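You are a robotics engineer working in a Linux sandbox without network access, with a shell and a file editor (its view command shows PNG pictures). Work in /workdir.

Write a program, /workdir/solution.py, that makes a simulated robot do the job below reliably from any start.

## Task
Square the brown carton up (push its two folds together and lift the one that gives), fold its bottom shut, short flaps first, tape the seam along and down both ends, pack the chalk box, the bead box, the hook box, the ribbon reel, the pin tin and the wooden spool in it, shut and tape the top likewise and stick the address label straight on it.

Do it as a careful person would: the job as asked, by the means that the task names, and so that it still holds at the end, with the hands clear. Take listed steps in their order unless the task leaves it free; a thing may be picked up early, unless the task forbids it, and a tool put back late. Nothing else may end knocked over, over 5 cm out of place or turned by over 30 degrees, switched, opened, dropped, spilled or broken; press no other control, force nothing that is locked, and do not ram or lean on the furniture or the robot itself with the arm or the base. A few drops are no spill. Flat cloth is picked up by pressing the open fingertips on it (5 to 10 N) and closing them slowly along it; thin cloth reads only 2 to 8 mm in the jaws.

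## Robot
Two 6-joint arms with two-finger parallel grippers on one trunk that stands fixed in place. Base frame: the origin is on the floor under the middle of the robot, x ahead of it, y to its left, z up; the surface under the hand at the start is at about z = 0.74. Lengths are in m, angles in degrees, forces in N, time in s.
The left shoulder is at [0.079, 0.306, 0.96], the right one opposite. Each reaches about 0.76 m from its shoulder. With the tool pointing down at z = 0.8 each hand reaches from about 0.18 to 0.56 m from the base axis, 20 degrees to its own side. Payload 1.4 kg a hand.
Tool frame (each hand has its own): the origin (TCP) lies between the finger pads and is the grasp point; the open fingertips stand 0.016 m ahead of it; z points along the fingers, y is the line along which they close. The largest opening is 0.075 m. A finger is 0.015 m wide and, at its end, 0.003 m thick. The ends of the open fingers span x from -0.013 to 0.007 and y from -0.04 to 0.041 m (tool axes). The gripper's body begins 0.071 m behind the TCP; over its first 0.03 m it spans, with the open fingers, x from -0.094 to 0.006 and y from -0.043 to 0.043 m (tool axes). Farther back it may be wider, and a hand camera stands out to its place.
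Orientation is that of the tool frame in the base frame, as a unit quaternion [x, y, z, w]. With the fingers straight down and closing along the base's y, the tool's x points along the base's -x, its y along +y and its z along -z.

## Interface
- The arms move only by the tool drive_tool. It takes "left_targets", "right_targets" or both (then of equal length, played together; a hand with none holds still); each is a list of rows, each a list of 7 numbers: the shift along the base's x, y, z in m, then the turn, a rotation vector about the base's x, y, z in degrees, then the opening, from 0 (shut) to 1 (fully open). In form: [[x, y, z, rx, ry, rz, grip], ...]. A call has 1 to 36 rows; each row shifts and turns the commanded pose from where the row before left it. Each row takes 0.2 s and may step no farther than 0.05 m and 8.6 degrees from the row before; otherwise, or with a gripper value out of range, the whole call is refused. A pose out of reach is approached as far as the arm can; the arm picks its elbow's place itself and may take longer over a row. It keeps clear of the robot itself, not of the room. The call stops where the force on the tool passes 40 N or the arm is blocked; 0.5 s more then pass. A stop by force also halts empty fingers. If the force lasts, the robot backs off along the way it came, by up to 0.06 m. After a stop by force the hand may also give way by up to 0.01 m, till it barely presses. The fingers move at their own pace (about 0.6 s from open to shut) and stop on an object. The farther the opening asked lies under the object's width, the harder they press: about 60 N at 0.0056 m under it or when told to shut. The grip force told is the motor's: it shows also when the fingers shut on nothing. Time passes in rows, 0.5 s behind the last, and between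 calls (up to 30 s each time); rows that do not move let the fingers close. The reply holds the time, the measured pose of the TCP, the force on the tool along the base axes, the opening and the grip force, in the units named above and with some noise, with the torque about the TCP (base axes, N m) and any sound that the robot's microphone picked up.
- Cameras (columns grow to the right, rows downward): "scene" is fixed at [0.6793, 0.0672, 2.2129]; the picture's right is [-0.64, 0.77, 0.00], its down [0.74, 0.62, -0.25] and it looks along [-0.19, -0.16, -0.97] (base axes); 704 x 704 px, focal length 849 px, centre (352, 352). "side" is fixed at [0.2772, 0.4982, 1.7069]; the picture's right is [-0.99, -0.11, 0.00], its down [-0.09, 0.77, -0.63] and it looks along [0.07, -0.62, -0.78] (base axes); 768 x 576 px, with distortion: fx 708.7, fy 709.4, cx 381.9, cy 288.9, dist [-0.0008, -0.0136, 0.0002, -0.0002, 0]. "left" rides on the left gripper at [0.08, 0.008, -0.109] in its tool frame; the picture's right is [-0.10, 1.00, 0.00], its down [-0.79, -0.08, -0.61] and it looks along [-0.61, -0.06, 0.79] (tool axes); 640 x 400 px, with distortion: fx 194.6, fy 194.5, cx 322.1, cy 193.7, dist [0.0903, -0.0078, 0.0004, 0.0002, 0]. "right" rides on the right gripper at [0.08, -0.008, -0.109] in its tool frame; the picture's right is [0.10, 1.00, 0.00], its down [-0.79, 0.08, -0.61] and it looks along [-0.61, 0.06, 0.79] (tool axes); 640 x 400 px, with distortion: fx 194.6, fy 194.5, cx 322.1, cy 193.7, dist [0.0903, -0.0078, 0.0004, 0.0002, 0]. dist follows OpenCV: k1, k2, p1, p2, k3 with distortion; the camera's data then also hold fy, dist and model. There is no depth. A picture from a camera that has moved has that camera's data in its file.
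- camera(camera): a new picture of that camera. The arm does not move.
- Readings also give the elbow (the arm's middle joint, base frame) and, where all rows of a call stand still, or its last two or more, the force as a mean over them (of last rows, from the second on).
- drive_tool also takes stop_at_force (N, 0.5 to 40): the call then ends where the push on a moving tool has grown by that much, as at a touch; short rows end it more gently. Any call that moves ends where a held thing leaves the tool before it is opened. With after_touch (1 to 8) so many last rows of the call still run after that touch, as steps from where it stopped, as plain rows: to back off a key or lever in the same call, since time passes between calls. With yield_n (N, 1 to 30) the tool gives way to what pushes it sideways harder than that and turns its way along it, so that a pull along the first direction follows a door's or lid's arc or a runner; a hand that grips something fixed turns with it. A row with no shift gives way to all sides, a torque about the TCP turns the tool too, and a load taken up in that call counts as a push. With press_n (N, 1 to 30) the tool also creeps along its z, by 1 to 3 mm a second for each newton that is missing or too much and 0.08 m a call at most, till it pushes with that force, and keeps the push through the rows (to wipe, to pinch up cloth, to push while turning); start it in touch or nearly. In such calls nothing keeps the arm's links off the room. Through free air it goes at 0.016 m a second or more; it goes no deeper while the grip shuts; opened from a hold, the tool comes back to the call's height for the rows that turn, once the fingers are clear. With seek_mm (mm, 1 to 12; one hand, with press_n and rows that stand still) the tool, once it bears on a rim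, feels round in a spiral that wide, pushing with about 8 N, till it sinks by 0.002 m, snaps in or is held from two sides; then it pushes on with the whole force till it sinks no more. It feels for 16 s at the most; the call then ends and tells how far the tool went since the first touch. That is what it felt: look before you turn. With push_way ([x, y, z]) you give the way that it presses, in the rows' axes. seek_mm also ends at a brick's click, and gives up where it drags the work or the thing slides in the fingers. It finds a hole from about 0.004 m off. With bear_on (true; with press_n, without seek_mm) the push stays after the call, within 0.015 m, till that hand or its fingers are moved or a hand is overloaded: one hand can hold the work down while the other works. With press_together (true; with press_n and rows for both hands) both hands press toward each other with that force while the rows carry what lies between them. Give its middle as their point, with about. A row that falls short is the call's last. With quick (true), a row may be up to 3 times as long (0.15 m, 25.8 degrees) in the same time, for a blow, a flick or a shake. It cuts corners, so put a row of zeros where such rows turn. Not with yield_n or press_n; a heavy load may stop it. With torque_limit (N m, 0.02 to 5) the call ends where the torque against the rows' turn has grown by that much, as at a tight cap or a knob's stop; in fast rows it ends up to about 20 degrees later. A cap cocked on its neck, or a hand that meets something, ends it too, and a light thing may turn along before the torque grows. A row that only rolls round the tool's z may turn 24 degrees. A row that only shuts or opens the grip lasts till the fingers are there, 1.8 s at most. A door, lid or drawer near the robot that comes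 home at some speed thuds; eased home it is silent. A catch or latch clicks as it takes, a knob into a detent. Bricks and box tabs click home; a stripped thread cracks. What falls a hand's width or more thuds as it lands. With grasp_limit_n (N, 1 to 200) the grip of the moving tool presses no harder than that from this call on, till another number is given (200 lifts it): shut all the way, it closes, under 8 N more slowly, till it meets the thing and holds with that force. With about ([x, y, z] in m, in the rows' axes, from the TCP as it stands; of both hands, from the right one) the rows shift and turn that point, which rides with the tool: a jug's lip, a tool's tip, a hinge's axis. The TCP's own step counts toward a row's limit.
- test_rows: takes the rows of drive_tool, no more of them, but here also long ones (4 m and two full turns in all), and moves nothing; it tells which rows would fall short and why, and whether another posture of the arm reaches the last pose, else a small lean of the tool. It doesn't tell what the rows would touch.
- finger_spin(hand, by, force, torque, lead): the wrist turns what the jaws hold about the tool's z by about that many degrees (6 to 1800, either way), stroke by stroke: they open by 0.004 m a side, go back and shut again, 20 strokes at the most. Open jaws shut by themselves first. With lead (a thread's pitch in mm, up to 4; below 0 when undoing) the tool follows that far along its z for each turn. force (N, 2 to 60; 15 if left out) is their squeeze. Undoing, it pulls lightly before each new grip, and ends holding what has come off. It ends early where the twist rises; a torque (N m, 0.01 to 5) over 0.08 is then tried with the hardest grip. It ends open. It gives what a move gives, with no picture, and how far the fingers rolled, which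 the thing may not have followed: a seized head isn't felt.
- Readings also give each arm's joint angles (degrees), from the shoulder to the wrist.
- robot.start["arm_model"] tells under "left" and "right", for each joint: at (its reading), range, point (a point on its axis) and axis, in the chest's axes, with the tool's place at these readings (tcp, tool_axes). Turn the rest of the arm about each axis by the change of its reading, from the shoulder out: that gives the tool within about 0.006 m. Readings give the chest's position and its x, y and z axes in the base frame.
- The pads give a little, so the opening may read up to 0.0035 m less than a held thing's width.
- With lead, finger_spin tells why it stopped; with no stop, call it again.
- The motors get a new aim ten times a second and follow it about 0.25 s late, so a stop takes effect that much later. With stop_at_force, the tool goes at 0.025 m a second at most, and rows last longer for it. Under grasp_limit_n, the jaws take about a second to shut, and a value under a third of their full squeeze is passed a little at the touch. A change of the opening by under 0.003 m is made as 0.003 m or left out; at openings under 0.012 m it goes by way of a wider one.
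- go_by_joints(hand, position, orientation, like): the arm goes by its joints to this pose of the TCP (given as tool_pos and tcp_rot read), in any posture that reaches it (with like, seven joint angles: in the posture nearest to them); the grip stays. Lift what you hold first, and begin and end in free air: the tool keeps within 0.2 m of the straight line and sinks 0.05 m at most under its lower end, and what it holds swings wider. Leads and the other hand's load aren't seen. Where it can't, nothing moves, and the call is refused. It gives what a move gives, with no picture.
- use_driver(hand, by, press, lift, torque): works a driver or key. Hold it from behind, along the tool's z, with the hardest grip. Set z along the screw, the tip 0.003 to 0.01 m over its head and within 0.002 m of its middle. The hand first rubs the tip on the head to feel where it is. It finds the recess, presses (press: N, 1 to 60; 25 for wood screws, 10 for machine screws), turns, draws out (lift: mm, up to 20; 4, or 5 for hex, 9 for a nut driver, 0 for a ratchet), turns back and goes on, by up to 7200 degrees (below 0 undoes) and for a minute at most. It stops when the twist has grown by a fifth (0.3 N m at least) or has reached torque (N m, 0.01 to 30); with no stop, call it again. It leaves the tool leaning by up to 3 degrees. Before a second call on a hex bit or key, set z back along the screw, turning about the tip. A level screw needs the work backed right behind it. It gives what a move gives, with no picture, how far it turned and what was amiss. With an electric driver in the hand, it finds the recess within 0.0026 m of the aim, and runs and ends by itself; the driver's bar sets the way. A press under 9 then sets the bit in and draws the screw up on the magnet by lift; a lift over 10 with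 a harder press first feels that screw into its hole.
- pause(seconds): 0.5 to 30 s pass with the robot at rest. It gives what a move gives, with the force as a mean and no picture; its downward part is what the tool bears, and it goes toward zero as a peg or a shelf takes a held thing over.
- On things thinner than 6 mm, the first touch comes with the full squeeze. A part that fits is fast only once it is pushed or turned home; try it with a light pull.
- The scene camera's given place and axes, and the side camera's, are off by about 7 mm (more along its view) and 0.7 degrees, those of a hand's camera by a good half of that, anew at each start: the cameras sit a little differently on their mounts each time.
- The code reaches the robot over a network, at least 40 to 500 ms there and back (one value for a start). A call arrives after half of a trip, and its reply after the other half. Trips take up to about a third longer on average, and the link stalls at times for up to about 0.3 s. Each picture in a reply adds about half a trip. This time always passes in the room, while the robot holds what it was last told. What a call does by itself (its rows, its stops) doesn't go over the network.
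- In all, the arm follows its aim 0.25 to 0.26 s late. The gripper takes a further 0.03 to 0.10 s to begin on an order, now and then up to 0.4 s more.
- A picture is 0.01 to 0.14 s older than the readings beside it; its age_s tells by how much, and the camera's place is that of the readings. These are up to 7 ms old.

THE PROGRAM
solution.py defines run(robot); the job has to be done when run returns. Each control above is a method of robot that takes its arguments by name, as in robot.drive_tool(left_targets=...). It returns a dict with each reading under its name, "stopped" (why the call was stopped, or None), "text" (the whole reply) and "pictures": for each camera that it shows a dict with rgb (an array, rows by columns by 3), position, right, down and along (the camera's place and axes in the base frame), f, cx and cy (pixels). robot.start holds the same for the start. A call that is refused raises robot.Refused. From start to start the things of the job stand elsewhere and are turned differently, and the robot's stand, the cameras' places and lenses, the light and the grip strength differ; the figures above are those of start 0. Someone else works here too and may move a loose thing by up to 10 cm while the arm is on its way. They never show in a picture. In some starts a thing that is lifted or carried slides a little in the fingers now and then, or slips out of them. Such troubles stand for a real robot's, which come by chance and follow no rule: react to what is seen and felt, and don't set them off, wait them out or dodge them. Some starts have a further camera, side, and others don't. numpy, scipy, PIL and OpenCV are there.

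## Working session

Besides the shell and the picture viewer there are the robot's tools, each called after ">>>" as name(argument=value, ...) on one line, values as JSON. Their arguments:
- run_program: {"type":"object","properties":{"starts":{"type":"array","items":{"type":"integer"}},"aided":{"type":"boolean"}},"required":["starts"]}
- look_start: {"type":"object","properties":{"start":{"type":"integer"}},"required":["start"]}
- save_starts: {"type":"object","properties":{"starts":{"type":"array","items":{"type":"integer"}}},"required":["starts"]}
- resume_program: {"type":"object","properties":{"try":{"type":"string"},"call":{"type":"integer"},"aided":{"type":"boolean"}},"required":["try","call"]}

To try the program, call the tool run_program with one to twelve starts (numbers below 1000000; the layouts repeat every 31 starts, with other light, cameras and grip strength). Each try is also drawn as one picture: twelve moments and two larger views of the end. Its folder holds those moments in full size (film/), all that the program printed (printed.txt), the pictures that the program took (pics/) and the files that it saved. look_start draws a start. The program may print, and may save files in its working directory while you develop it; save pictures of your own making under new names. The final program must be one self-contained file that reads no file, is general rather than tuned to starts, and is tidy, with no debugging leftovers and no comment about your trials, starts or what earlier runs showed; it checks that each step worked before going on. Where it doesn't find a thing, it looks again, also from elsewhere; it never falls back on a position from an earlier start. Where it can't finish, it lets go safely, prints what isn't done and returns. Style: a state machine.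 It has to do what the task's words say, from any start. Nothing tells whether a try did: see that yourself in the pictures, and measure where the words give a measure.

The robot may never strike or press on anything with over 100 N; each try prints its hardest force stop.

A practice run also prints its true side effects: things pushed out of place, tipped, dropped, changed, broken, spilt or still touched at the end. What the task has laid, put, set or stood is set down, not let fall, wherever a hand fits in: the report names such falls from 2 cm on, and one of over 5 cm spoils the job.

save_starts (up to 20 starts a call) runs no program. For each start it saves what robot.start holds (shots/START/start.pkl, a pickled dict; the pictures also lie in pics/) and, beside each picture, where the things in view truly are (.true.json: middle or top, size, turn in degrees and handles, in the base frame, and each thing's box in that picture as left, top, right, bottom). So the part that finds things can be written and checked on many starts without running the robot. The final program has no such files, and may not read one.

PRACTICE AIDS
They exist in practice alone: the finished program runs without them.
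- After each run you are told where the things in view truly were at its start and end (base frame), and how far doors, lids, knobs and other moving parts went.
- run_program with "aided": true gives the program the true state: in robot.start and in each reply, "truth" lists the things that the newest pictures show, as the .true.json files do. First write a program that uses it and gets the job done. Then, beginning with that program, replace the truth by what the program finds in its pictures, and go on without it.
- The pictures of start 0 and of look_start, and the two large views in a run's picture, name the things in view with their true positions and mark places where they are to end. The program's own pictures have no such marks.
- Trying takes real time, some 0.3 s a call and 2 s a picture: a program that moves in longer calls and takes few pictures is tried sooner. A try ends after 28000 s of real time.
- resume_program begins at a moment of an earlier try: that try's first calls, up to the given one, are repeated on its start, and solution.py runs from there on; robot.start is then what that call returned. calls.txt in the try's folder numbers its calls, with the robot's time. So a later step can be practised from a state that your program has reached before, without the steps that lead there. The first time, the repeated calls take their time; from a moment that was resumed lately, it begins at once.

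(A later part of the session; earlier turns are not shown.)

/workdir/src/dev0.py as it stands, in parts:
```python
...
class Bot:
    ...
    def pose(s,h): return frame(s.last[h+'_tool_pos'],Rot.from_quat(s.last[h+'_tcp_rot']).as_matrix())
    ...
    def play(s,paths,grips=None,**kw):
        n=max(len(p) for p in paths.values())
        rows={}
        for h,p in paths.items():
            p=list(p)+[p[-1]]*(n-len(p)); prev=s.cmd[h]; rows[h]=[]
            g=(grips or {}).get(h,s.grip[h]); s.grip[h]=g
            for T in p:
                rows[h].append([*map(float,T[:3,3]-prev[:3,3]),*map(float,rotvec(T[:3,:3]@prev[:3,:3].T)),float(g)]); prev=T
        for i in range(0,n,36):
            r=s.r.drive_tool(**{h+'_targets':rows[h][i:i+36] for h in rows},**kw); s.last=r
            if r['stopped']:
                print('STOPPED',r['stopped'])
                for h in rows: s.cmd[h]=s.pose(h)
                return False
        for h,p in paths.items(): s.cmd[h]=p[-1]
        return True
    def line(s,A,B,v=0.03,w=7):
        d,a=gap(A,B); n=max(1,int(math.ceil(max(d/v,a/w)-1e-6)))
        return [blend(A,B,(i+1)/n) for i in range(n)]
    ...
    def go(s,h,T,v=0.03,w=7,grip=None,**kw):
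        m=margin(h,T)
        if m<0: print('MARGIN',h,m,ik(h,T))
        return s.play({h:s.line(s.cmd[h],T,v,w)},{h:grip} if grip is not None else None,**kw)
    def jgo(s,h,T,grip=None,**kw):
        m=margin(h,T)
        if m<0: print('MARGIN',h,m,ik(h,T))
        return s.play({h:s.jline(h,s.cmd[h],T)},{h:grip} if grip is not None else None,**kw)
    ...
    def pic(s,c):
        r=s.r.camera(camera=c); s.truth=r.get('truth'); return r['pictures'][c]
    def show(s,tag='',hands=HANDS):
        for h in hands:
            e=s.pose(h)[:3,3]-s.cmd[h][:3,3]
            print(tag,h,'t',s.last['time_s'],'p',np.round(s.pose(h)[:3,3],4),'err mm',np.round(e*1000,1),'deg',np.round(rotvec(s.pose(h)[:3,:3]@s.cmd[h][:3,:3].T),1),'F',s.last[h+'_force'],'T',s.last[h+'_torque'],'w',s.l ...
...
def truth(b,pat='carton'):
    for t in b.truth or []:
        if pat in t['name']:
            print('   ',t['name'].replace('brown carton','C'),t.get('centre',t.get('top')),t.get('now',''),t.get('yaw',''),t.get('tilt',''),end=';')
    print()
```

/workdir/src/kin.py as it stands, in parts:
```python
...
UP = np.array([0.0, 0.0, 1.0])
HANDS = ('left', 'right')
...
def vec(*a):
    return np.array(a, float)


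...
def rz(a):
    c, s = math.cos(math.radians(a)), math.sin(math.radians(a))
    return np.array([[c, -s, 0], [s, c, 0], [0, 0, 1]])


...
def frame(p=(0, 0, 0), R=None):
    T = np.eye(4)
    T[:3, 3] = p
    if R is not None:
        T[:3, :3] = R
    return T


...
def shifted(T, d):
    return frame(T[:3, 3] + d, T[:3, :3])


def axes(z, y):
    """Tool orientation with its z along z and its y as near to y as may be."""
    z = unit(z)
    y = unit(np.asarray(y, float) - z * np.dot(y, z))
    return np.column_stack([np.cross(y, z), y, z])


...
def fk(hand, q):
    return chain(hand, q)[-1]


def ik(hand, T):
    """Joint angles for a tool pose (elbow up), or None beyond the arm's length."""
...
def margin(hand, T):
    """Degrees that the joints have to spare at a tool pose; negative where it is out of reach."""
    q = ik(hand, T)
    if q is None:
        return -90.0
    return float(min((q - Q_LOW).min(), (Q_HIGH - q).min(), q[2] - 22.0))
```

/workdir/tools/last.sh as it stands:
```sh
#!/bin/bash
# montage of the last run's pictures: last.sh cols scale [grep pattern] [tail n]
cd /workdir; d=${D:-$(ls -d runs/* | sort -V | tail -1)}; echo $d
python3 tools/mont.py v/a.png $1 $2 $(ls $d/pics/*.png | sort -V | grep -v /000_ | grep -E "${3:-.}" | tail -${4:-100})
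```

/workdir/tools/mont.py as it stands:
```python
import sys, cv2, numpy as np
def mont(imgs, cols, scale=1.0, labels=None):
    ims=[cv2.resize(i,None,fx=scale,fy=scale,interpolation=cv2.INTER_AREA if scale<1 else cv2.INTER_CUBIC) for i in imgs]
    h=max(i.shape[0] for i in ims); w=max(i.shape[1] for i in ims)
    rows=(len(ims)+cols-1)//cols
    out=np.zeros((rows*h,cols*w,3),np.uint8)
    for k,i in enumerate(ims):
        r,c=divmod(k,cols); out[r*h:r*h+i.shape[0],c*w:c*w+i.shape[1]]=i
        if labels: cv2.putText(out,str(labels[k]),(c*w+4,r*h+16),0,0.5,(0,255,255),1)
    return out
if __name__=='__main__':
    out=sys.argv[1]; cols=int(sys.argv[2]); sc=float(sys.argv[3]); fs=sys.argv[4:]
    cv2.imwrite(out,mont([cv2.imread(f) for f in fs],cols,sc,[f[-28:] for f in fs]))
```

View /workdir/v/a.png

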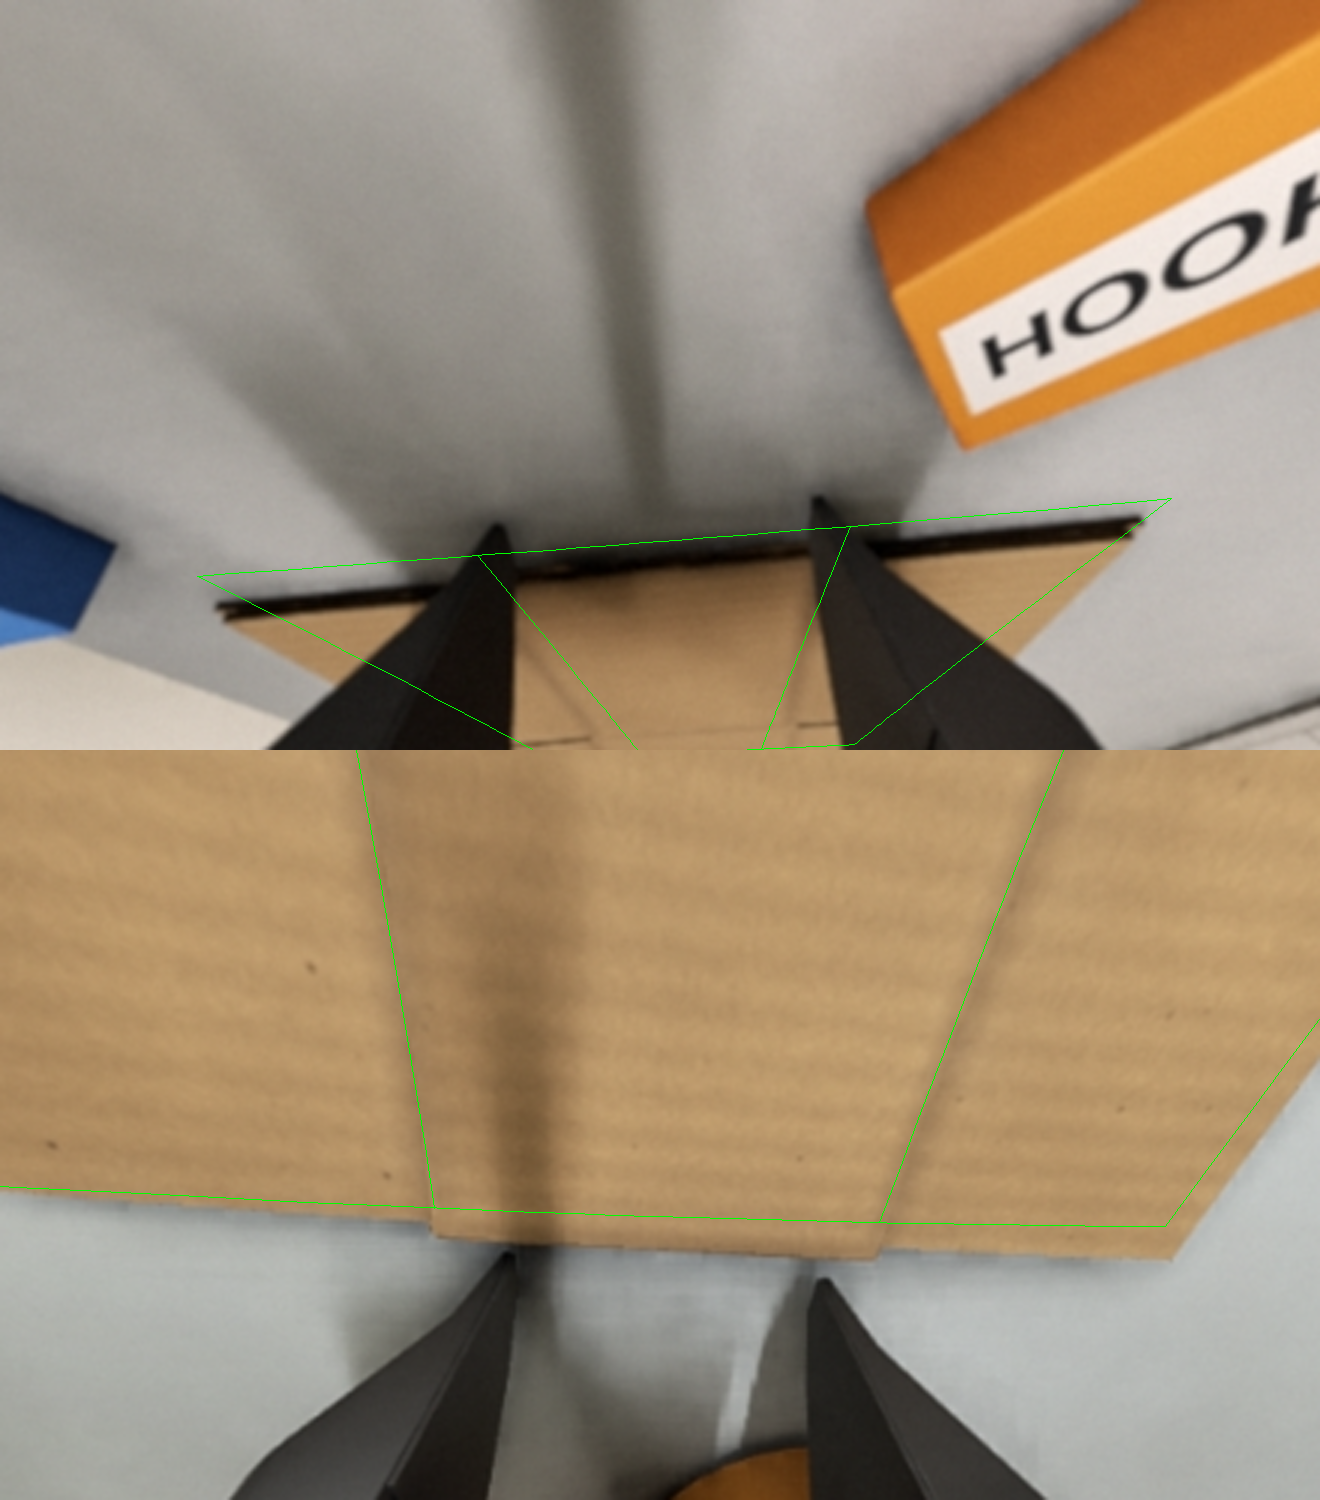

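```bash
cd /workdir; cat > solution.py <<'E'
import sys; sys.path.insert(0,'/workdir/src')
from dev0 import *
def best(h,p,z,y):
    return max((frame(p,axes(z,s*y)) for s in (1,-1)),key=lambda T:margin(h,T))
def run(robot):
    b=Bot(robot)
    c=vec(0.431,-0.122,0.74); e=rz(-86)@vec(1,0,0); f=np.cross(UP,e)
    pl=c-0.14*e+0.05*UP; pr=c+0.285*e+0.05*UP
    TL=best('left',pl,-UP+0.9*e+0.1*f,e); TR=best('right',pr,-UP-0.5*e+0.1*f,e)
    b.jgo('right',shifted(TR,0.08*UP),grip=0); b.jgo('left',shifted(TL,0.08*UP),grip=0)
    b.go('right',TR); b.go('left',TL)
    for h in HANDS:
        b.go(h,shifted(b.cmd[h],-0.06*UP),v=0.003,stop_at_force=4); b.show('touch',[h])
    b.go('right',shifted(b.cmd['right'],0.005*UP))
    b.go('left',shifted(b.cmd['left'],-0.002*UP))
    for i in range(12):
        L=b.cmd['left']; R=b.cmd['right']
        L2=shifted(L,0.005*e-0.001*UP); R2=shifted(R,-0.006*e-0.0005*UP)
        b.play({'left':b.line(L,L2,0.003),'right':b.line(R,R2,0.003)})
        r=b.pic('right'); print(i,np.round(b.pose('left')[:3,3],4),np.round(b.pose('left')[:3,2],2),b.last['left_force'],np.round(b.pose('right')[:3,3],4),np.round(b.pose('right')[:3,2],2),b.last['right_force'],end=''); truth(b,'back wall')
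    b.pic('left')
E
```

```text
(no output)
```

>>> run_program(starts=[16], aided=true)

```text
start 16: the program ran to its end; ended at 38 s after 33 calls; force stops 1, the hardest at 41 N; side effects: np carton is still touched; np carton right is still touched; picture: runs/011_start16/film.png
truly, at the start (base frame, m): brown carton middle [0.431, -0.122, 0.742], turned -86.0 degrees; chalk box middle [0.266, 0.022, 0.752], turned -166.0 degrees; brown carton inside top [0.387, -0.125, 0.818], turned -86.0 degrees; bead box middle [0.279, 0.111, 0.757], turned 15.0 degrees; hook box middle [0.496, 0.079, 0.75], turned 34.0 degrees; ribbon reel middle [0.31, 0.235, 0.754], turned 18.0 degrees; pin tin middle [0.382, 0.17, 0.753], turned -86.0 degrees; wooden spool middle [0.418, 0.228, 0.76], turned -174.0 degrees; address label middle [0.594, 0.14, 0.815], turned -86.0 degrees; brown carton left bottom flap middle [0.344, -0.093, 0.748], turned to 0.0 degrees (shut 90.0, open 0.0); brown carton front bottom flap middle [0.343, -0.128, 0.742], turned to 0.0 degrees (shut 90.0, open 0.0); spool rod middle [0.377, 0.305, 0.794], turned -86.0 degrees; brown carton left wall middle [0.429, -0.087, 0.748], turned to 2.0 degrees (shut 90.0, open 0.0); brown carton back bottom flap middle [0.353, -0.278, 0.751], turned to 0.0 degrees (shut 90.0, open 0.0); cone holder middle [0.284, 0.294, 0.757], turned -86.0 degrees; spool rod middle [0.418, 0.308, 0.794], turned -86.0 degrees
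truly, at the end (base frame, m): brown carton middle [0.43, -0.119, 0.742], turned -85.0 degrees; chalk box middle [0.266, 0.022, 0.752], turned -166.0 degrees; brown carton inside top [0.385, -0.123, 0.819], turned -85.0 degrees; bead box middle [0.279, 0.111, 0.757], turned 15.0 degrees; hook box middle [0.496, 0.079, 0.75], turned 34.0 degrees; ribbon reel middle [0.31, 0.235, 0.754], turned 18.0 degrees; pin tin middle [0.382, 0.17, 0.753], turned -86.0 degrees; wooden spool middle [0.418, 0.228, 0.76], turned -174.0 degrees; address label middle [0.594, 0.14, 0.815], turned -86.0 degrees; brown carton right wall middle [0.445, -0.304, 0.744], turned to 2.0 degrees (shut 90.0, open 0.0); brown carton left wall middle [0.427, -0.084, 0.749], turned to 2.0 degrees (shut 90.0, open 0.0); brown carton back wall middle [0.442, -0.269, 0.751], turned to 178.0 degrees (shut 90.0, open 0.0); brown carton left top flap middle [0.512, -0.077, 0.749], turned to 0.0 degrees (shut 90.0, open 0.0); brown carton right bottom flap middle [0.36, -0.311, 0.744], turned to -0.0 degrees (shut 90.0, open 0.0); brown carton left bottom flap middle [0.342, -0.091, 0.749], turned to 0.0 degrees (shut 90.0, open 0.0); red tape gun middle [0.483, -0.52, 0.769], turned 14.0 degrees
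truly, parts that move: brown carton left bottom flap turns from 90 (shut) to 0 (open) degrees: 0 at the start, 0 to 0 on the way, 0 at the end; brown carton front bottom flap turns from 90 (shut) to 0 (open) degrees: 0 at the start, 0 to 0 on the way, 0 at the end; brown carton left wall turns from 90 (shut) to 0 (open) degrees: 2 at the start, 2 to 2 on the way, 2 at the end; brown carton back bottom flap turns from 90 (shut) to 0 (open) degrees: 0 at the start, 0 to 0 on the way, 0 at the end; brown carton back wall turns from 90 (shut) to 0 (open) degrees: 178 at the start, 178 to 178 on the way, 178 at the end; brown carton back top flap turns from 90 (shut) to 0 (open) degrees: 0 at the start, 0 to 0 on the way, 0 at the end; brown carton left top flap turns from 90 (shut) to 0 (open) degrees: 0 at the start, 0 to 0 on the way, 0 at the end; brown carton right wall turns from 90 (shut) to 0 (open) degrees: 2 at the start, 2 to 2 on the way, 2 at the end
se now lies on the row's line, as far along as the tool got
touch right t 14.7 p [ 0.4502 -0.4076  0.753 ] err mm [0. 0. 0.] deg [0. 0. 0.] F [0.5, -0.5, 3.3] T [0.02, 0.04, -0.02] w 0.0 q [-23.  59.  72.  56.  26. -30.]
0 [0.4202 0.014  0.7643] [ 0.11 -0.66 -0.74] [-0.8, 3.9, 3.4] [ 0.4486 -0.4014  0.7559] [ 0.05  0.44 -0.89] [1.8, -1.3, 0.8]    C back wall [0.442, -0.272, 0.751] 178.0  ;
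1 [0.4207 0.0098 0.7641] [ 0.11 -0.67 -0.74] [-1.3, 4.4, 5.9] [ 0.4491 -0.3951  0.754 ] [ 0.05  0.44 -0.9 ] [0.2, 0.2, -0.4]    C back wall [0.442, -0.272, 0.751] 178.0  ;
2 [0.421  0.0054 0.7641] [ 0.11 -0.66 -0.74] [-1.1, 5.1, 8.6] [ 0.4492 -0.3912  0.7533] [ 0.05  0.44 -0.9 ] [3.0, -2.4, 0.4]    C back wall [0.442, -0.27, 0.751] 178.0  ;
3 [0.4221 0.     0.7634] [ 0.11 -0.67 -0.74] [-0.9, 8.5, 10.6] [ 0.4494 -0.3868  0.7533] [ 0.06  0.44 -0.9 ] [1.8, -4.3, 2.5]    C back wall [0.442, -0.267, 0.751] 178.0  ;
4 [ 0.4215 -0.0019  0.7632] [ 0.1  -0.66 -0.74] [-1.5, 11.6, 12.5] [ 0.4494 -0.3856  0.7532] [ 0.06  0.42 -0.91] [1.3, -5.7, 3.0]    C back wall [0.442, -0.266, 0.751] 178.0  ;
5 [ 0.4211 -0.0032  0.7625] [ 0.1  -0.66 -0.75] [-0.7, 18.4, 18.6] [ 0.4497 -0.3842  0.7533] [ 0.06  0.4  -0.92] [0.9, -8.0, 7.4]    C back wall [0.442, -0.266, 0.751] 178.0  ;
6 [ 0.4188 -0.0057  0.7618] [ 0.08 -0.65 -0.75] [-1.1, 19.6, 21.7] [ 0.4499 -0.384   0.7529] [ 0.06  0.37 -0.93] [-0.4, -11.7, 10.5]    C back wall [0.442, -0.268, 0.751] 178.0  ;
7 [ 0.4176 -0.0074  0.761 ] [ 0.07 -0.65 -0.76] [-1.4, 25.2, 25.2] [ 0.4501 -0.3839  0.753 ] [ 0.07  0.35 -0.93] [0.5, -13.5, 13.4]    C back wall [0.442, -0.269, 0.751] 178.0  ;
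STOPPED stopped in row 3 (left hand): the force on the tool passed its limit at 41 N (the readings are from after the stop); the commanded pose is now the measured one
8 [ 0.4183 -0.0051  0.7633] [ 0.06 -0.64 -0.77] [3.1, 6.6, 9.2] [ 0.4504 -0.3875  0.7537] [ 0.07  0.32 -0.94] [-1.4, -2.0, 2.7]    C back wall [0.442, -0.269, 0.751] 178.0  ;
9 [ 0.4181 -0.0059  0.7629] [ 0.06 -0.63 -0.77] [-0.6, 11.3, 11.3] [ 0.4509 -0.3861  0.7538] [ 0.07  0.31 -0.95] [1.7, -6.8, 9.0]    C back wall [0.442, -0.269, 0.751] 178.0  ;
10 [ 0.4175 -0.0073  0.7619] [ 0.05 -0.62 -0.78] [-0.3, 14.8, 15.1] [ 0.4508 -0.3847  0.7535] [ 0.07  0.29 -0.96] [0.2, -8.3, 12.0]    C back wall [0.442, -0.269, 0.751] 178.0  ;
11 [ 0.4172 -0.0083  0.7618] [ 0.05 -0.62 -0.79] [-0.7, 18.2, 20.0] [ 0.4511 -0.3839  0.7535] [ 0.07  0.27 -0.96] [2.1, -9.7, 13.1]    C back wall [0.442, -0.269, 0.751] 178.0  ;
```

```bash
cd /workdir; head -14 runs/011_start16/calls.txt | tr '\n' ';'; cat > solution.py <<'E'
import sys; sys.path.insert(0,'/workdir/src')
from dev0 import *
def best(h,p,z,y):
    return max((frame(p,axes(z,s*y)) for s in (1,-1)),key=lambda T:margin(h,T))
def servo(b,h,T,n=3):
    for i in range(n):
        b.go(h,shifted(b.cmd[h],T[:3,3]-b.pose(h)[:3,3]))
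def run(robot):
    b=Bot(robot)
    c=vec(0.431,-0.122,0.74); e=rz(-86)@vec(1,0,0); f=np.cross(UP,e)
    pl=c-0.14*e+0.05*UP; pr=c+0.295*e+0.05*UP
    TL=best('left',pl,-UP+0.9*e+0.1*f,e); TR=best('right',pr,-UP-0.9*e+0.1*f,e)
    b.jgo('right',shifted(TR,0.08*UP),grip=0); b.jgo('left',shifted(TL,0.08*UP),grip=0)
    b.go('right',TR); b.go('left',TL)
    for h in HANDS:
        b.go(h,shifted(b.cmd[h],-0.06*UP),v=0.003,stop_at_force=4)
    b.go('left',shifted(b.cmd['left'],0.015*e-0.003*UP))
    T0=b.pose('right'); print(T0[:3,3])
    for dz in (0.003,0.005,0.007):
        T=shifted(T0,dz*UP-0.002*e)
        b.go('right',T); servo(b,'right',T)
        for i in range(9):
            z=T[2,3]-b.pose('right')[2,3]
            b.go('right',shifted(b.cmd['right'],-0.007*e+UP*(z*0.5+0.0004*max(0,b.last['right_force'][2]))),v=0.003)
            if i>2:
                b.pic('right'); print(dz,i,np.round(b.pose('right')[:3,3],4),np.round(b.pose('right')[:3,2],2),b.last['right_force'],b.last['left_force'],end=''); truth(b,'back wall')
E
```

```text
1 2.9 s drive_tool;2 5.1 s drive_tool;3 6.4 s drive_tool;4 7.8 s drive_tool;5 10.8 s drive_tool;6 14.7 s drive_tool;7 15.7 s drive_tool;8 16.6 s drive_tool;9 18.0 s drive_tool;10 18.3 s camera;11 19.8 s drive_tool;12 20.0 s camera;13 21.5 s drive_tool;14 21.8 s camera;
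```

>>> run_program(starts=[16], aided=true)

```text
start 16: the program ran to its end; ended at 75 s after 64 calls; force stops 0; side effects: none; picture: runs/012_start16/film.png
truly, at the start (base frame, m): brown carton middle [0.431, -0.122, 0.742], turned -86.0 degrees; chalk box middle [0.266, 0.022, 0.752], turned -166.0 degrees; brown carton inside top [0.387, -0.125, 0.818], turned -86.0 degrees; bead box middle [0.279, 0.111, 0.757], turned 15.0 degrees; hook box middle [0.496, 0.079, 0.75], turned 34.0 degrees; ribbon reel middle [0.31, 0.235, 0.754], turned 18.0 degrees; pin tin middle [0.382, 0.17, 0.753], turned -86.0 degrees; wooden spool middle [0.418, 0.228, 0.76], turned -174.0 degrees; address label middle [0.594, 0.14, 0.815], turned -86.0 degrees; brown carton left bottom flap middle [0.344, -0.093, 0.748], turned to 0.0 degrees (shut 90.0, open 0.0); brown carton front bottom flap middle [0.343, -0.128, 0.742], turned to 0.0 degrees (shut 90.0, open 0.0); spool rod middle [0.377, 0.305, 0.794], turned -86.0 degrees; brown carton left wall middle [0.429, -0.087, 0.748], turned to 2.0 degrees (shut 90.0, open 0.0); brown carton back bottom flap middle [0.353, -0.278, 0.751], turned to 0.0 degrees (shut 90.0, open 0.0); cone holder middle [0.284, 0.294, 0.757], turned -86.0 degrees; spool rod middle [0.418, 0.308, 0.794], turned -86.0 degrees
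truly, at the end (base frame, m): brown carton middle [0.431, -0.122, 0.742], turned -86.0 degrees; chalk box middle [0.266, 0.022, 0.752], turned -166.0 degrees; brown carton inside top [0.387, -0.125, 0.818], turned -86.0 degrees; bead box middle [0.279, 0.111, 0.757], turned 15.0 degrees; hook box middle [0.496, 0.079, 0.75], turned 34.0 degrees; ribbon reel middle [0.31, 0.235, 0.754], turned 18.0 degrees; pin tin middle [0.382, 0.17, 0.753], turned -86.0 degrees; wooden spool middle [0.418, 0.228, 0.76], turned -174.0 degrees; address label middle [0.594, 0.14, 0.815], turned -86.0 degrees; brown carton back wall middle [0.442, -0.272, 0.751], turned to 178.0 degrees (shut 90.0, open 0.0); brown carton back bottom flap middle [0.353, -0.278, 0.751], turned to 0.0 degrees (shut 90.0, open 0.0); brown carton left wall middle [0.429, -0.087, 0.748], turned to 2.0 degrees (shut 90.0, open 0.0); brown carton back top flap middle [0.531, -0.265, 0.751], turned to 0.0 degrees (shut 90.0, open 0.0); brown carton left top flap middle [0.514, -0.081, 0.748], turned to 0.0 degrees (shut 90.0, open 0.0); brown carton left bottom flap middle [0.344, -0.093, 0.748], turned to 0.0 degrees (shut 90.0, open 0.0); brown carton front top flap middle [0.52, -0.116, 0.742], turned to 0.0 degrees (shut 90.0, open 0.0)
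truly, parts that move: brown carton left bottom flap turns from 90 (shut) to 0 (open) degrees: 0 at the start, 0 to 0 on the way, 0 at the end; brown carton front bottom flap turns from 90 (shut) to 0 (open) degrees: 0 at the start, 0 to 0 on the way, 0 at the end; brown carton left wall turns from 90 (shut) to 0 (open) degrees: 2 at the start, 2 to 2 on the way, 2 at the end; brown carton back bottom flap turns from 90 (shut) to 0 (open) degrees: 0 at the start, 0 to 0 on the way, 0 at the end; brown carton back wall turns from 90 (shut) to 0 (open) degrees: 178 at the start, 178 to 178 on the way, 178 at the end; brown carton back top flap turns from 90 (shut) to 0 (open) degrees: 0 at the start, 0 to 0 on the way, 0 at the end; brown carton left top flap turns from 90 (shut) to 0 (open) degrees: 0 at the start, 0 to 0 on the way, 0 at the end; brown carton front top flap turns from 90 (shut) to 0 (open) degrees: 0 at the start, 0 to 0 on the way, 0 at the end
as far along as the tool got
[ 0.44   -0.3165  0.7704]
0.003 3 [ 0.4357 -0.2901  0.7724] [-0.3   0.26 -0.92] [-0.2, -0.2, -0.2] [-1.1, 1.8, 1.9]    C back wall [0.442, -0.272, 0.751] 178.0  ;
0.003 4 [ 0.4352 -0.2826  0.7728] [-0.3   0.26 -0.92] [2.3, 0.7, -0.5] [-1.6, 2.0, 3.6]    C back wall [0.442, -0.272, 0.751] 178.0  ;
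0.003 5 [ 0.4347 -0.2757  0.774 ] [-0.3   0.26 -0.92] [0.1, -0.4, -0.5] [-2.5, 1.4, 3.6]    C back wall [0.442, -0.272, 0.751] 178.0  ;
0.003 6 [ 0.4337 -0.269   0.774 ] [-0.3   0.26 -0.92] [1.4, -0.5, -0.3] [-1.8, 1.0, 2.9]    C back wall [0.442, -0.272, 0.751] 178.0  ;
0.003 7 [ 0.4328 -0.2617  0.7732] [-0.3   0.26 -0.92] [1.4, -0.7, -0.5] [-1.7, 1.7, 2.6]    C back wall [0.442, -0.272, 0.751] 178.0  ;
0.003 8 [ 0.4327 -0.2546  0.7735] [-0.3   0.26 -0.92] [2.4, -0.7, -2.1] [-1.1, 1.6, 3.9]    C back wall [0.442, -0.272, 0.751] 178.0  ;
0.005 3 [ 0.4354 -0.2899  0.7759] [-0.3   0.26 -0.92] [2.1, -0.8, -0.1] [-1.9, 2.0, 2.8]    C back wall [0.442, -0.272, 0.751] 178.0  ;
0.005 4 [ 0.4348 -0.2816  0.7751] [-0.3   0.26 -0.92] [0.4, 0.3, -0.4] [-1.9, 1.2, 3.0]    C back wall [0.442, -0.272, 0.751] 178.0  ;
0.005 5 [ 0.4339 -0.2746  0.7742] [-0.3   0.26 -0.92] [3.5, -0.4, -0.5] [-1.2, 1.4, 2.5]    C back wall [0.442, -0.272, 0.751] 178.0  ;
0.005 6 [ 0.4338 -0.2685  0.7757] [-0.3   0.26 -0.92] [-0.2, -0.1, -0.3] [-1.4, 2.4, 1.6]    C back wall [0.442, -0.272, 0.751] 178.0  ;
0.005 7 [ 0.4331 -0.2614  0.7762] [-0.3   0.26 -0.92] [3.0, -0.8, -1.8] [-1.5, 1.9, 2.0]    C back wall [0.442, -0.272, 0.751] 178.0  ;
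0.005 8 [ 0.4322 -0.2548  0.7751] [-0.3   0.26 -0.92] [1.4, -0.6, -0.6] [-2.0, 1.8, 2.1]    C back wall [0.442, -0.272, 0.751] 178.0  ;
0.007 3 [ 0.4367 -0.2903  0.7783] [-0.3   0.26 -0.92] [2.4, 0.2, -1.3] [-1.7, 1.9, 3.3]    C back wall [0.442, -0.272, 0.751] 178.0  ;
0.007 4 [ 0.4355 -0.2829  0.7773] [-0.3   0.26 -0.92] [0.6, -0.3, -1.3] [-0.9, 2.6, 2.7]    C back wall [0.442, -0.272, 0.751] 178.0  ;
0.007 5 [ 0.4352 -0.2763  0.7769] [-0.3   0.26 -0.92] [0.3, 0.0, -0.4] [-2.1, 1.2, 2.5]    C back wall [0.442, -0.272, 0.751] 178.0  ;
0.007 6 [ 0.4351 -0.2687  0.7774] [-0.3   0.26 -0.92] [2.0, -0.7, 0.0] [-1.1, 1.8, 3.7]    C back wall [0.442, -0.272, 0.751] 178.0  ;
0.007 7 [ 0.433  -0.2617  0.7778] [-0.3   0.26 -0.92] [3.6, -0.6, -0.4] [-1.0, 1.8, 3.3]    C back wall [0.442, -0.272, 0.751] 178.0  ;
0.007 8 [ 0.434  -0.2549  0.7785] [-0.3   0.26 -0.92] [-1.1, -0.8, 0.6] [-1.8, 0.8, 2.1]    C back wall [0.442, -0.272, 0.751] 178.0  ;
```

```bash
cd /workdir; cat runs/012_start16/printed.txt | cut -c1-200
```

```text
MARGIN right -8.700639690707561 [-27.55795983  65.49808436  38.89856965  96.70063969  37.39151793
 -40.95430403]
STOPPED stopped in row 11 (left hand): the force on the tool changed by as much as was asked; the commanded pose now lies on the row's line, as far along as the tool got
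[ 0.44   -0.3165  0.7704]
0.003 3 [ 0.4357 -0.2901  0.7724] [-0.3   0.26 -0.92] [-0.2, -0.2, -0.2] [-1.1, 1.8, 1.9]    C back wall [0.442, -0.272, 0.751] 178.0  ;
0.003 4 [ 0.4352 -0.2826  0.7728] [-0.3   0.26 -0.92] [2.3, 0.7, -0.5] [-1.6, 2.0, 3.6]    C back wall [0.442, -0.272, 0.751] 178.0  ;
0.003 5 [ 0.4347 -0.2757  0.774 ] [-0.3   0.26 -0.92] [0.1, -0.4, -0.5] [-2.5, 1.4, 3.6]    C back wall [0.442, -0.272, 0.751] 178.0  ;
0.003 6 [ 0.4337 -0.269   0.774 ] [-0.3   0.26 -0.92] [1.4, -0.5, -0.3] [-1.8, 1.0, 2.9]    C back wall [0.442, -0.272, 0.751] 178.0  ;
0.003 7 [ 0.4328 -0.2617  0.7732] [-0.3   0.26 -0.92] [1.4, -0.7, -0.5] [-1.7, 1.7, 2.6]    C back wall [0.442, -0.272, 0.751] 178.0  ;
0.003 8 [ 0.4327 -0.2546  0.7735] [-0.3   0.26 -0.92] [2.4, -0.7, -2.1] [-1.1, 1.6, 3.9]    C back wall [0.442, -0.272, 0.751] 178.0  ;
0.005 3 [ 0.4354 -0.2899  0.7759] [-0.3   0.26 -0.92] [2.1, -0.8, -0.1] [-1.9, 2.0, 2.8]    C back wall [0.442, -0.272, 0.751] 178.0  ;
0.005 4 [ 0.4348 -0.2816  0.7751] [-0.3   0.26 -0.92] [0.4, 0.3, -0.4] [-1.9, 1.2, 3.0]    C back wall [0.442, -0.272, 0.751] 178.0  ;
0.005 5 [ 0.4339 -0.2746  0.7742] [-0.3   0.26 -0.92] [3.5, -0.4, -0.5] [-1.2, 1.4, 2.5]    C back wall [0.442, -0.272, 0.751] 178.0  ;
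0.005 6 [ 0.4338 -0.2685  0.7757] [-0.3   0.26 -0.92] [-0.2, -0.1, -0.3] [-1.4, 2.4, 1.6]    C back wall [0.442, -0.272, 0.751] 178.0  ;
0.005 7 [ 0.4331 -0.2614  0.7762] [-0.3   0.26 -0.92] [3.0, -0.8, -1.8] [-1.5, 1.9, 2.0]    C back wall [0.442, -0.272, 0.751] 178.0  ;
0.005 8 [ 0.4322 -0.2548  0.7751] [-0.3   0.26 -0.92] [1.4, -0.6, -0.6] [-2.0, 1.8, 2.1]    C back wall [0.442, -0.272, 0.751] 178.0  ;
0.007 3 [ 0.4367 -0.2903  0.7783] [-0.3   0.26 -0.92] [2.4, 0.2, -1.3] [-1.7, 1.9, 3.3]    C back wall [0.442, -0.272, 0.751] 178.0  ;
0.007 4 [ 0.4355 -0.2829  0.7773] [-0.3   0.26 -0.92] [0.6, -0.3, -1.3] [-0.9, 2.6, 2.7]    C back wall [0.442, -0.272, 0.751] 178.0  ;
0.007 5 [ 0.4352 -0.2763  0.7769] [-0.3   0.26 -0.92] [0.3, 0.0, -0.4] [-2.1, 1.2, 2.5]    C back wall [0.442, -0.272, 0.751] 178.0  ;
0.007 6 [ 0.4351 -0.2687  0.7774] [-0.3   0.26 -0.92] [2.0, -0.7, 0.0] [-1.1, 1.8, 3.7]    C back wall [0.442, -0.272, 0.751] 178.0  ;
0.007 7 [ 0.433  -0.2617  0.7778] [-0.3   0.26 -0.92] [3.6, -0.6, -0.4] [-1.0, 1.8, 3.3]    C back wall [0.442, -0.272, 0.751] 178.0  ;
0.007 8 [ 0.434  -0.2549  0.7785] [-0.3   0.26 -0.92] [-1.1, -0.8, 0.6] [-1.8, 0.8, 2.1]    C back wall [0.442, -0.272, 0.751] 178.0  ;
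```

```bash
cd /workdir; python3 - <<'E'
s=open('src/dev0.py').read()
s=s.replace("""        if m<0: print('MARGIN',h,m,ik(h,T))""","""        if m<0: raise RuntimeError(('MARGIN',h,m,ik(h,T)))""")
s=s.replace("""            if r['stopped']:
                print('STOPPED',r['stopped'])""","""            extra=[k for k in r if not (k.startswith('left') or k.startswith('right') or k.startswith('chest') or k in ('stopped','text','time_s','truth','pictures'))]+[k for k in r if 'short' in k]
            if extra: print('EXTRA',{k:r[k] for k in extra})
            if r['stopped']:
                print('STOPPED',r['stopped'][:110])""")
s+='''
def best(h,p,z,y):
    return max((frame(p,axes(z,s*y)) for s in (1,-1)),key=lambda T:margin(h,T))
def servo(b,h,T,n=3):
    for i in range(n):
        b.go(h,shifted(b.cmd[h],T[:3,3]-b.pose(h)[:3,3]))
def up(h,T,a=12):
    q=ik(h,T).copy(); q[1]-=a; return fk(h,q)
def brief(b,h,tag=''):
    print(tag,h[0],np.round(b.pose(h)[:3,3],4),np.round(b.pose(h)[:3,2],2),b.last[h+'_force'],end=' ')
TIP=vec(0,0,0.016)
def tipped(p,R): return frame(np.asarray(p)-R@TIP,R)
'''
open('src/dev0.py','w').write(s)
E
cat > solution.py <<'E'
import sys; sys.path.insert(0,'/workdir/src')
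from dev0 import *
def run(robot):
    b=Bot(robot)
    c=vec(0.431,-0.122,0.74); e=rz(-86)@vec(1,0,0); f=np.cross(UP,e)
    # left: open hand, one finger presses on top layer and slides to the slot
    R=best('left',c+0.04*e-0.06*f+0.02*UP,-UP+0.35*f+0.25*e,e)[:3,:3]
    TL=tipped(c+0.04*e-0.068*f+0.04*UP,R); print(margin('left',TL),ik('left',TL))
    b.jgo('left',up('left',TL),grip=0); b.jgo('left',TL); b.pic('left'); b.pic('scene')
    b.go('left',shifted(b.cmd['left'],-0.05*UP),v=0.003,stop_at_force=4); brief(b,'left'); b.pic('left')
E
```

```text
(no output)
```

>>> run_program(starts=[16], aided=true)

```text
start 16: the program ran to its end; ended at 9 s after 6 calls; force stops 0; side effects: none; picture: runs/013_start16/film.png
truly, at the start (base frame, m): brown carton middle [0.431, -0.122, 0.742], turned -86.0 degrees; chalk box middle [0.266, 0.022, 0.752], turned -166.0 degrees; brown carton inside top [0.387, -0.125, 0.818], turned -86.0 degrees; bead box middle [0.279, 0.111, 0.757], turned 15.0 degrees; hook box middle [0.496, 0.079, 0.75], turned 34.0 degrees; ribbon reel middle [0.31, 0.235, 0.754], turned 18.0 degrees; pin tin middle [0.382, 0.17, 0.753], turned -86.0 degrees; wooden spool middle [0.418, 0.228, 0.76], turned -174.0 degrees; address label middle [0.594, 0.14, 0.815], turned -86.0 degrees; brown carton left bottom flap middle [0.344, -0.093, 0.748], turned to 0.0 degrees (shut 90.0, open 0.0); brown carton front bottom flap middle [0.343, -0.128, 0.742], turned to 0.0 degrees (shut 90.0, open 0.0); spool rod middle [0.377, 0.305, 0.794], turned -86.0 degrees; brown carton left wall middle [0.429, -0.087, 0.748], turned to 2.0 degrees (shut 90.0, open 0.0); brown carton back bottom flap middle [0.353, -0.278, 0.751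], turned to 0.0 degrees (shut 90.0, open 0.0); cone holder middle [0.284, 0.294, 0.757], turned -86.0 degrees; spool rod middle [0.418, 0.308, 0.794], turned -86.0 degrees
truly, at the end (base frame, m): brown carton middle [0.431, -0.122, 0.742], turned -86.0 degrees; chalk box middle [0.266, 0.022, 0.752], turned -166.0 degrees; brown carton inside top [0.387, -0.125, 0.818], turned -86.0 degrees; bead box middle [0.279, 0.111, 0.757], turned 15.0 degrees; hook box middle [0.496, 0.079, 0.75], turned 34.0 degrees; ribbon reel middle [0.31, 0.235, 0.754], turned 18.0 degrees; pin tin middle [0.382, 0.17, 0.753], turned -86.0 degrees; wooden spool middle [0.418, 0.228, 0.76], turned -174.0 degrees; address label middle [0.594, 0.14, 0.815], turned -86.0 degrees; brown carton left bottom flap middle [0.344, -0.093, 0.748], turned to 0.0 degrees (shut 90.0, open 0.0); brown carton left wall middle [0.429, -0.087, 0.748], turned to 2.0 degrees (shut 90.0, open 0.0); brown carton front bottom flap middle [0.343, -0.128, 0.742], turned to 0.0 degrees (shut 90.0, open 0.0); brown carton left top flap middle [0.514, -0.081, 0.748], turned to 0.0 degrees (shut 90.0, open 0.0); brown carton front top flap middle [0.52, -0.116, 0.742], turned to 0.0 degrees (shut 90.0, open 0.0); brown carton back bottom flap middle [0.353, -0.278, 0.751], turned to 0.0 degrees (shut 90.0, open 0.0); brown carton back wall middle [0.442, -0.272, 0.751], turned to 178.0 degrees (shut 90.0, open 0.0)
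truly, parts that move: brown carton left bottom flap turns from 90 (shut) to 0 (open) degrees: 0 at the start, 0 to 0 on the way, 0 at the end; brown carton front bottom flap turns from 90 (shut) to 0 (open) degrees: 0 at the start, 0 to 0 on the way, 0 at the end; brown carton left wall turns from 90 (shut) to 0 (open) degrees: 2 at the start, 2 to 2 on the way, 2 at the end; brown carton back bottom flap turns from 90 (shut) to 0 (open) degrees: 0 at the start, 0 to 0 on the way, 0 at the end; brown carton left top flap turns from 90 (shut) to 0 (open) degrees: 0 at the start, 0 to 0 on the way, 0 at the end; brown carton front top flap turns from 90 (shut) to 0 (open) degrees: 0 at the start, 0 to 0 on the way, 0 at the end; brown carton back wall turns from 90 (shut) to 0 (open) degrees: 178 at the start, 178 to 178 on the way, 178 at the end
39.7967141032488 [-56.12925022  57.91416392  61.7967141   38.92847658   9.46395762
 -56.0742485 ]
 l [0.3547 0.0122 0.7687] [ 0.12  0.04 -0.99] [0.4, -0.4, 0.6]
```

```bash
cd /workdir; tools/last.sh 2 1.4 left
```

```text
runs/013_start16
```

View /workdir/v/a.png

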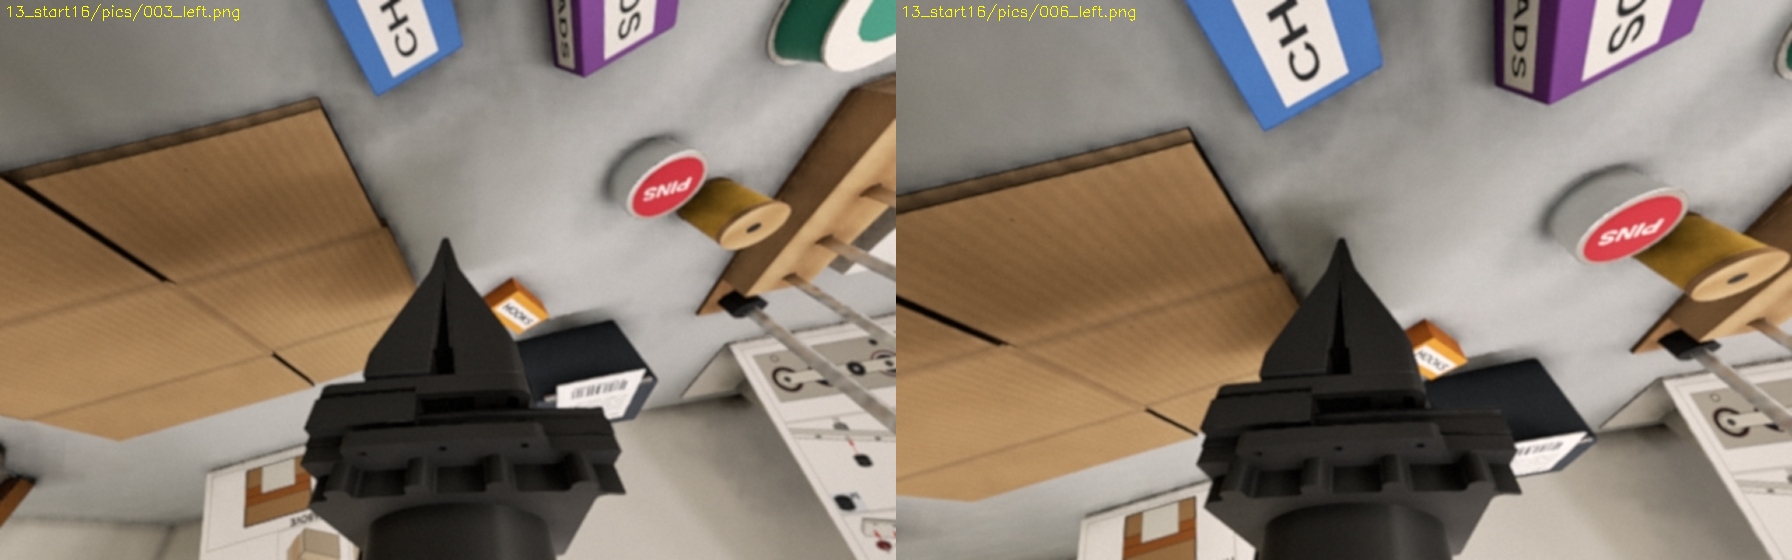

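```bash
cd /workdir; python3 - <<'E'
s=open('src/dev0.py').read()
s=s.replace("""            extra=[""","""            open('log.txt','a').write(r['text']+'\\n\\n')
            extra=[""")
open('src/dev0.py','w').write(s)
E
cat > solution.py <<'E'
import sys; sys.path.insert(0,'/workdir/src')
from dev0 import *
def run(robot):
    b=Bot(robot)
    c=vec(0.431,-0.122,0.74); e=rz(-86)@vec(1,0,0); f=np.cross(UP,e)
    R=best('left',c+0.04*e-0.06*f+0.02*UP,-UP+0.35*f+0.25*e,e)[:3,:3]
    TL=tipped(c+0.04*e-0.068*f+0.04*UP,R)
    b.jgo('left',up('left',TL),grip=0); print(b.last['text']); print(up('left',TL)[:3,3])
    b.go('right',shifted(b.cmd['right'],vec(0,-0.25,0))); b.show()
    b.go('left',b.cmd['left']); b.show()
E
```

```text
(no output)
```

>>> run_program(starts=[16], aided=true)

```text
start 16: the program ran to its end; ended at 5 s after 3 calls; force stops 0; side effects: none; picture: runs/014_start16/film.png
truly, at the start (base frame, m): brown carton middle [0.431, -0.122, 0.742], turned -86.0 degrees; chalk box middle [0.266, 0.022, 0.752], turned -166.0 degrees; brown carton inside top [0.387, -0.125, 0.818], turned -86.0 degrees; bead box middle [0.279, 0.111, 0.757], turned 15.0 degrees; hook box middle [0.496, 0.079, 0.75], turned 34.0 degrees; ribbon reel middle [0.31, 0.235, 0.754], turned 18.0 degrees; pin tin middle [0.382, 0.17, 0.753], turned -86.0 degrees; wooden spool middle [0.418, 0.228, 0.76], turned -174.0 degrees; address label middle [0.594, 0.14, 0.815], turned -86.0 degrees; brown carton left bottom flap middle [0.344, -0.093, 0.748], turned to 0.0 degrees (shut 90.0, open 0.0); brown carton front bottom flap middle [0.343, -0.128, 0.742], turned to 0.0 degrees (shut 90.0, open 0.0); spool rod middle [0.377, 0.305, 0.794],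 turned -86.0 degrees; brown carton left wall middle [0.429, -0.087, 0.748], turned to 2.0 degrees (shut 90.0, open 0.0); brown carton back bottom flap middle [0.353, -0.278, 0.751], turned to 0.0 degrees (shut 90.0, open 0.0); cone holder middle [0.284, 0.294, 0.757], turned -86.0 degrees; spool rod middle [0.418, 0.308, 0.794], turned -86.0 degrees
truly, at the end (base frame, m): brown carton middle [0.431, -0.122, 0.742], turned -86.0 degrees; chalk box middle [0.266, 0.022, 0.752], turned -166.0 degrees; brown carton inside top [0.387, -0.125, 0.818], turned -86.0 degrees; bead box middle [0.279, 0.111, 0.757], turned 15.0 degrees; hook box middle [0.496, 0.079, 0.75], turned 34.0 degrees; ribbon reel middle [0.31, 0.235, 0.754], turned 18.0 degrees; pin tin middle [0.382, 0.17, 0.753], turned -86.0 degrees; wooden spool middle [0.418, 0.228, 0.76], turned -174.0 degrees; address label middle [0.594, 0.14, 0.815], turned -86.0 degrees; brown carton left bottom flap middle [0.344, -0.093, 0.748], turned to 0.0 degrees (shut 90.0, open 0.0); brown carton left wall middle [0.429, -0.087, 0.748], turned to 2.0 degrees (shut 90.0, open 0.0); brown carton front bottom flap middle [0.343, -0.128, 0.742], turned to 0.0 degrees (shut 90.0, open 0.0); brown carton back bottom flap middle [0.353, -0.278, 0.751], turned to 0.0 degrees (shut 90.0, open 0.0); brown carton left top flap middle [0.514, -0.081, 0.748], turned to 0.0 degrees (shut 90.0, open 0.0); brown carton front top flap middle [0.52, -0.116, 0.742], turned to 0.0 degrees (shut 90.0, open 0.0); brown carton back wall middle [0.442, -0.272, 0.751], turned to 178.0 degrees (shut 90.0, open 0.0)
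truly, parts that move: brown carton left bottom flap turns from 90 (shut) to 0 (open) degrees: 0 at the start, 0 to 0 on the way, 0 at the end; brown carton front bottom flap turns from 90 (shut) to 0 (open) degrees: 0 at the start, 0 to 0 on the way, 0 at the end; brown carton left wall turns from 90 (shut) to 0 (open) degrees: 2 at the start, 2 to 2 on the way, 2 at the end; brown carton back bottom flap turns from 90 (shut) to 0 (open) degrees: 0 at the start, 0 to 0 on the way, 0 at the end; brown carton left top flap turns from 90 (shut) to 0 (open) degrees: 0 at the start, 0 to 0 on the way, 0 at the end; brown carton front top flap turns from 90 (shut) to 0 (open) degrees: 0 at the start, 0 to 0 on the way, 0 at the end; brown carton back wall turns from 90 (shut) to 0 (open) degrees: 178 at the start, 178 to 178 on the way, 178 at the end
time_s: 1.7
left_tool_pos: [0.3654, -0.0063, 0.9323]
left_tcp_rot: [-0.001, 0.991, -0.065, 0.118]
left_force: [0.2, 0.4, 0.8]
left_torque: [0.0, 0.03, -0.01]
left_grip_width: 0.0
left_grasp_force: 40.5
left_joint angles: [42.6, 29.3, 0.0, 78.1, 57.6, 93.7, 42.2]
left_elbow: [0.17, 0.1991, 1.1899]
left hand out of reach, approached as far as the arm can: row 5 (row 5: the arm would meet the other arm; short by 0.016 m and 2.0 degrees)
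right_tool_pos: [0.305, -0.1371, 0.9556]
right_tcp_rot: [-0.002, 1.0, 0.003, 0.002]
right_force: [0.4, 0.5, -0.4]
right_torque: [0.03, 0.0, -0.02]
right_grip_width: 0.0749
right_grasp_force: 0.1
right_joint angles: [29.3, 12.9, 0.0, 95.7, 71.1, 89.8, 29.1]
right_elbow: [0.1291, -0.2609, 1.2172]
left joints allow a turn about the tool's z of: [0.0, -70.0]
chest position: [0.0, -0.0001, 0.9599]
chest axes: [[1.0, 0.0, 0.0], [0.0, 1.0, 0.0], [0.0, 0.0, 1.0]]
[ 0.37324008 -0.18221847  0.90896551]
 left t 4.3 p [ 0.3653 -0.0063  0.9322] err mm [ -7.9 175.9  23.2] deg [15.2 12.6 -1.6] F [0.0, 0.5, 0.7] T [0.02, -0.01, -0.04] w 0.0 q [-43.  29.  78.  58.   4. -42.]
 right t 4.3 p [ 0.3043 -0.3875  0.9564] err mm [-0.6 -0.4  0.8] deg [-0.3 -0.  -0.2] F [-1.1, 0.1, -0.5] T [-0.03, 0.0, -0.02] w 0.0749 q [-17.   6. 103.  70.   0. -17.]
 left t 5.2 p [ 0.3653 -0.0062  0.9322] err mm [ -7.9 176.   23.2] deg [15.2 12.6 -1.6] F [-0.8, -0.1, 0.7] T [-0.01, 0.05, -0.02] w 0.0 q [-43.  29.  78.  58.   4. -42.]
 right t 5.2 p [ 0.3043 -0.3877  0.9564] err mm [-0.6 -0.6  0.8] deg [-0.3 -0.1 -0.2] F [-0.7, 0.1, 0.0] T [-0.02, -0.04, -0.01] w 0.0749 q [-17.   6. 103.  70.   0. -17.]
```

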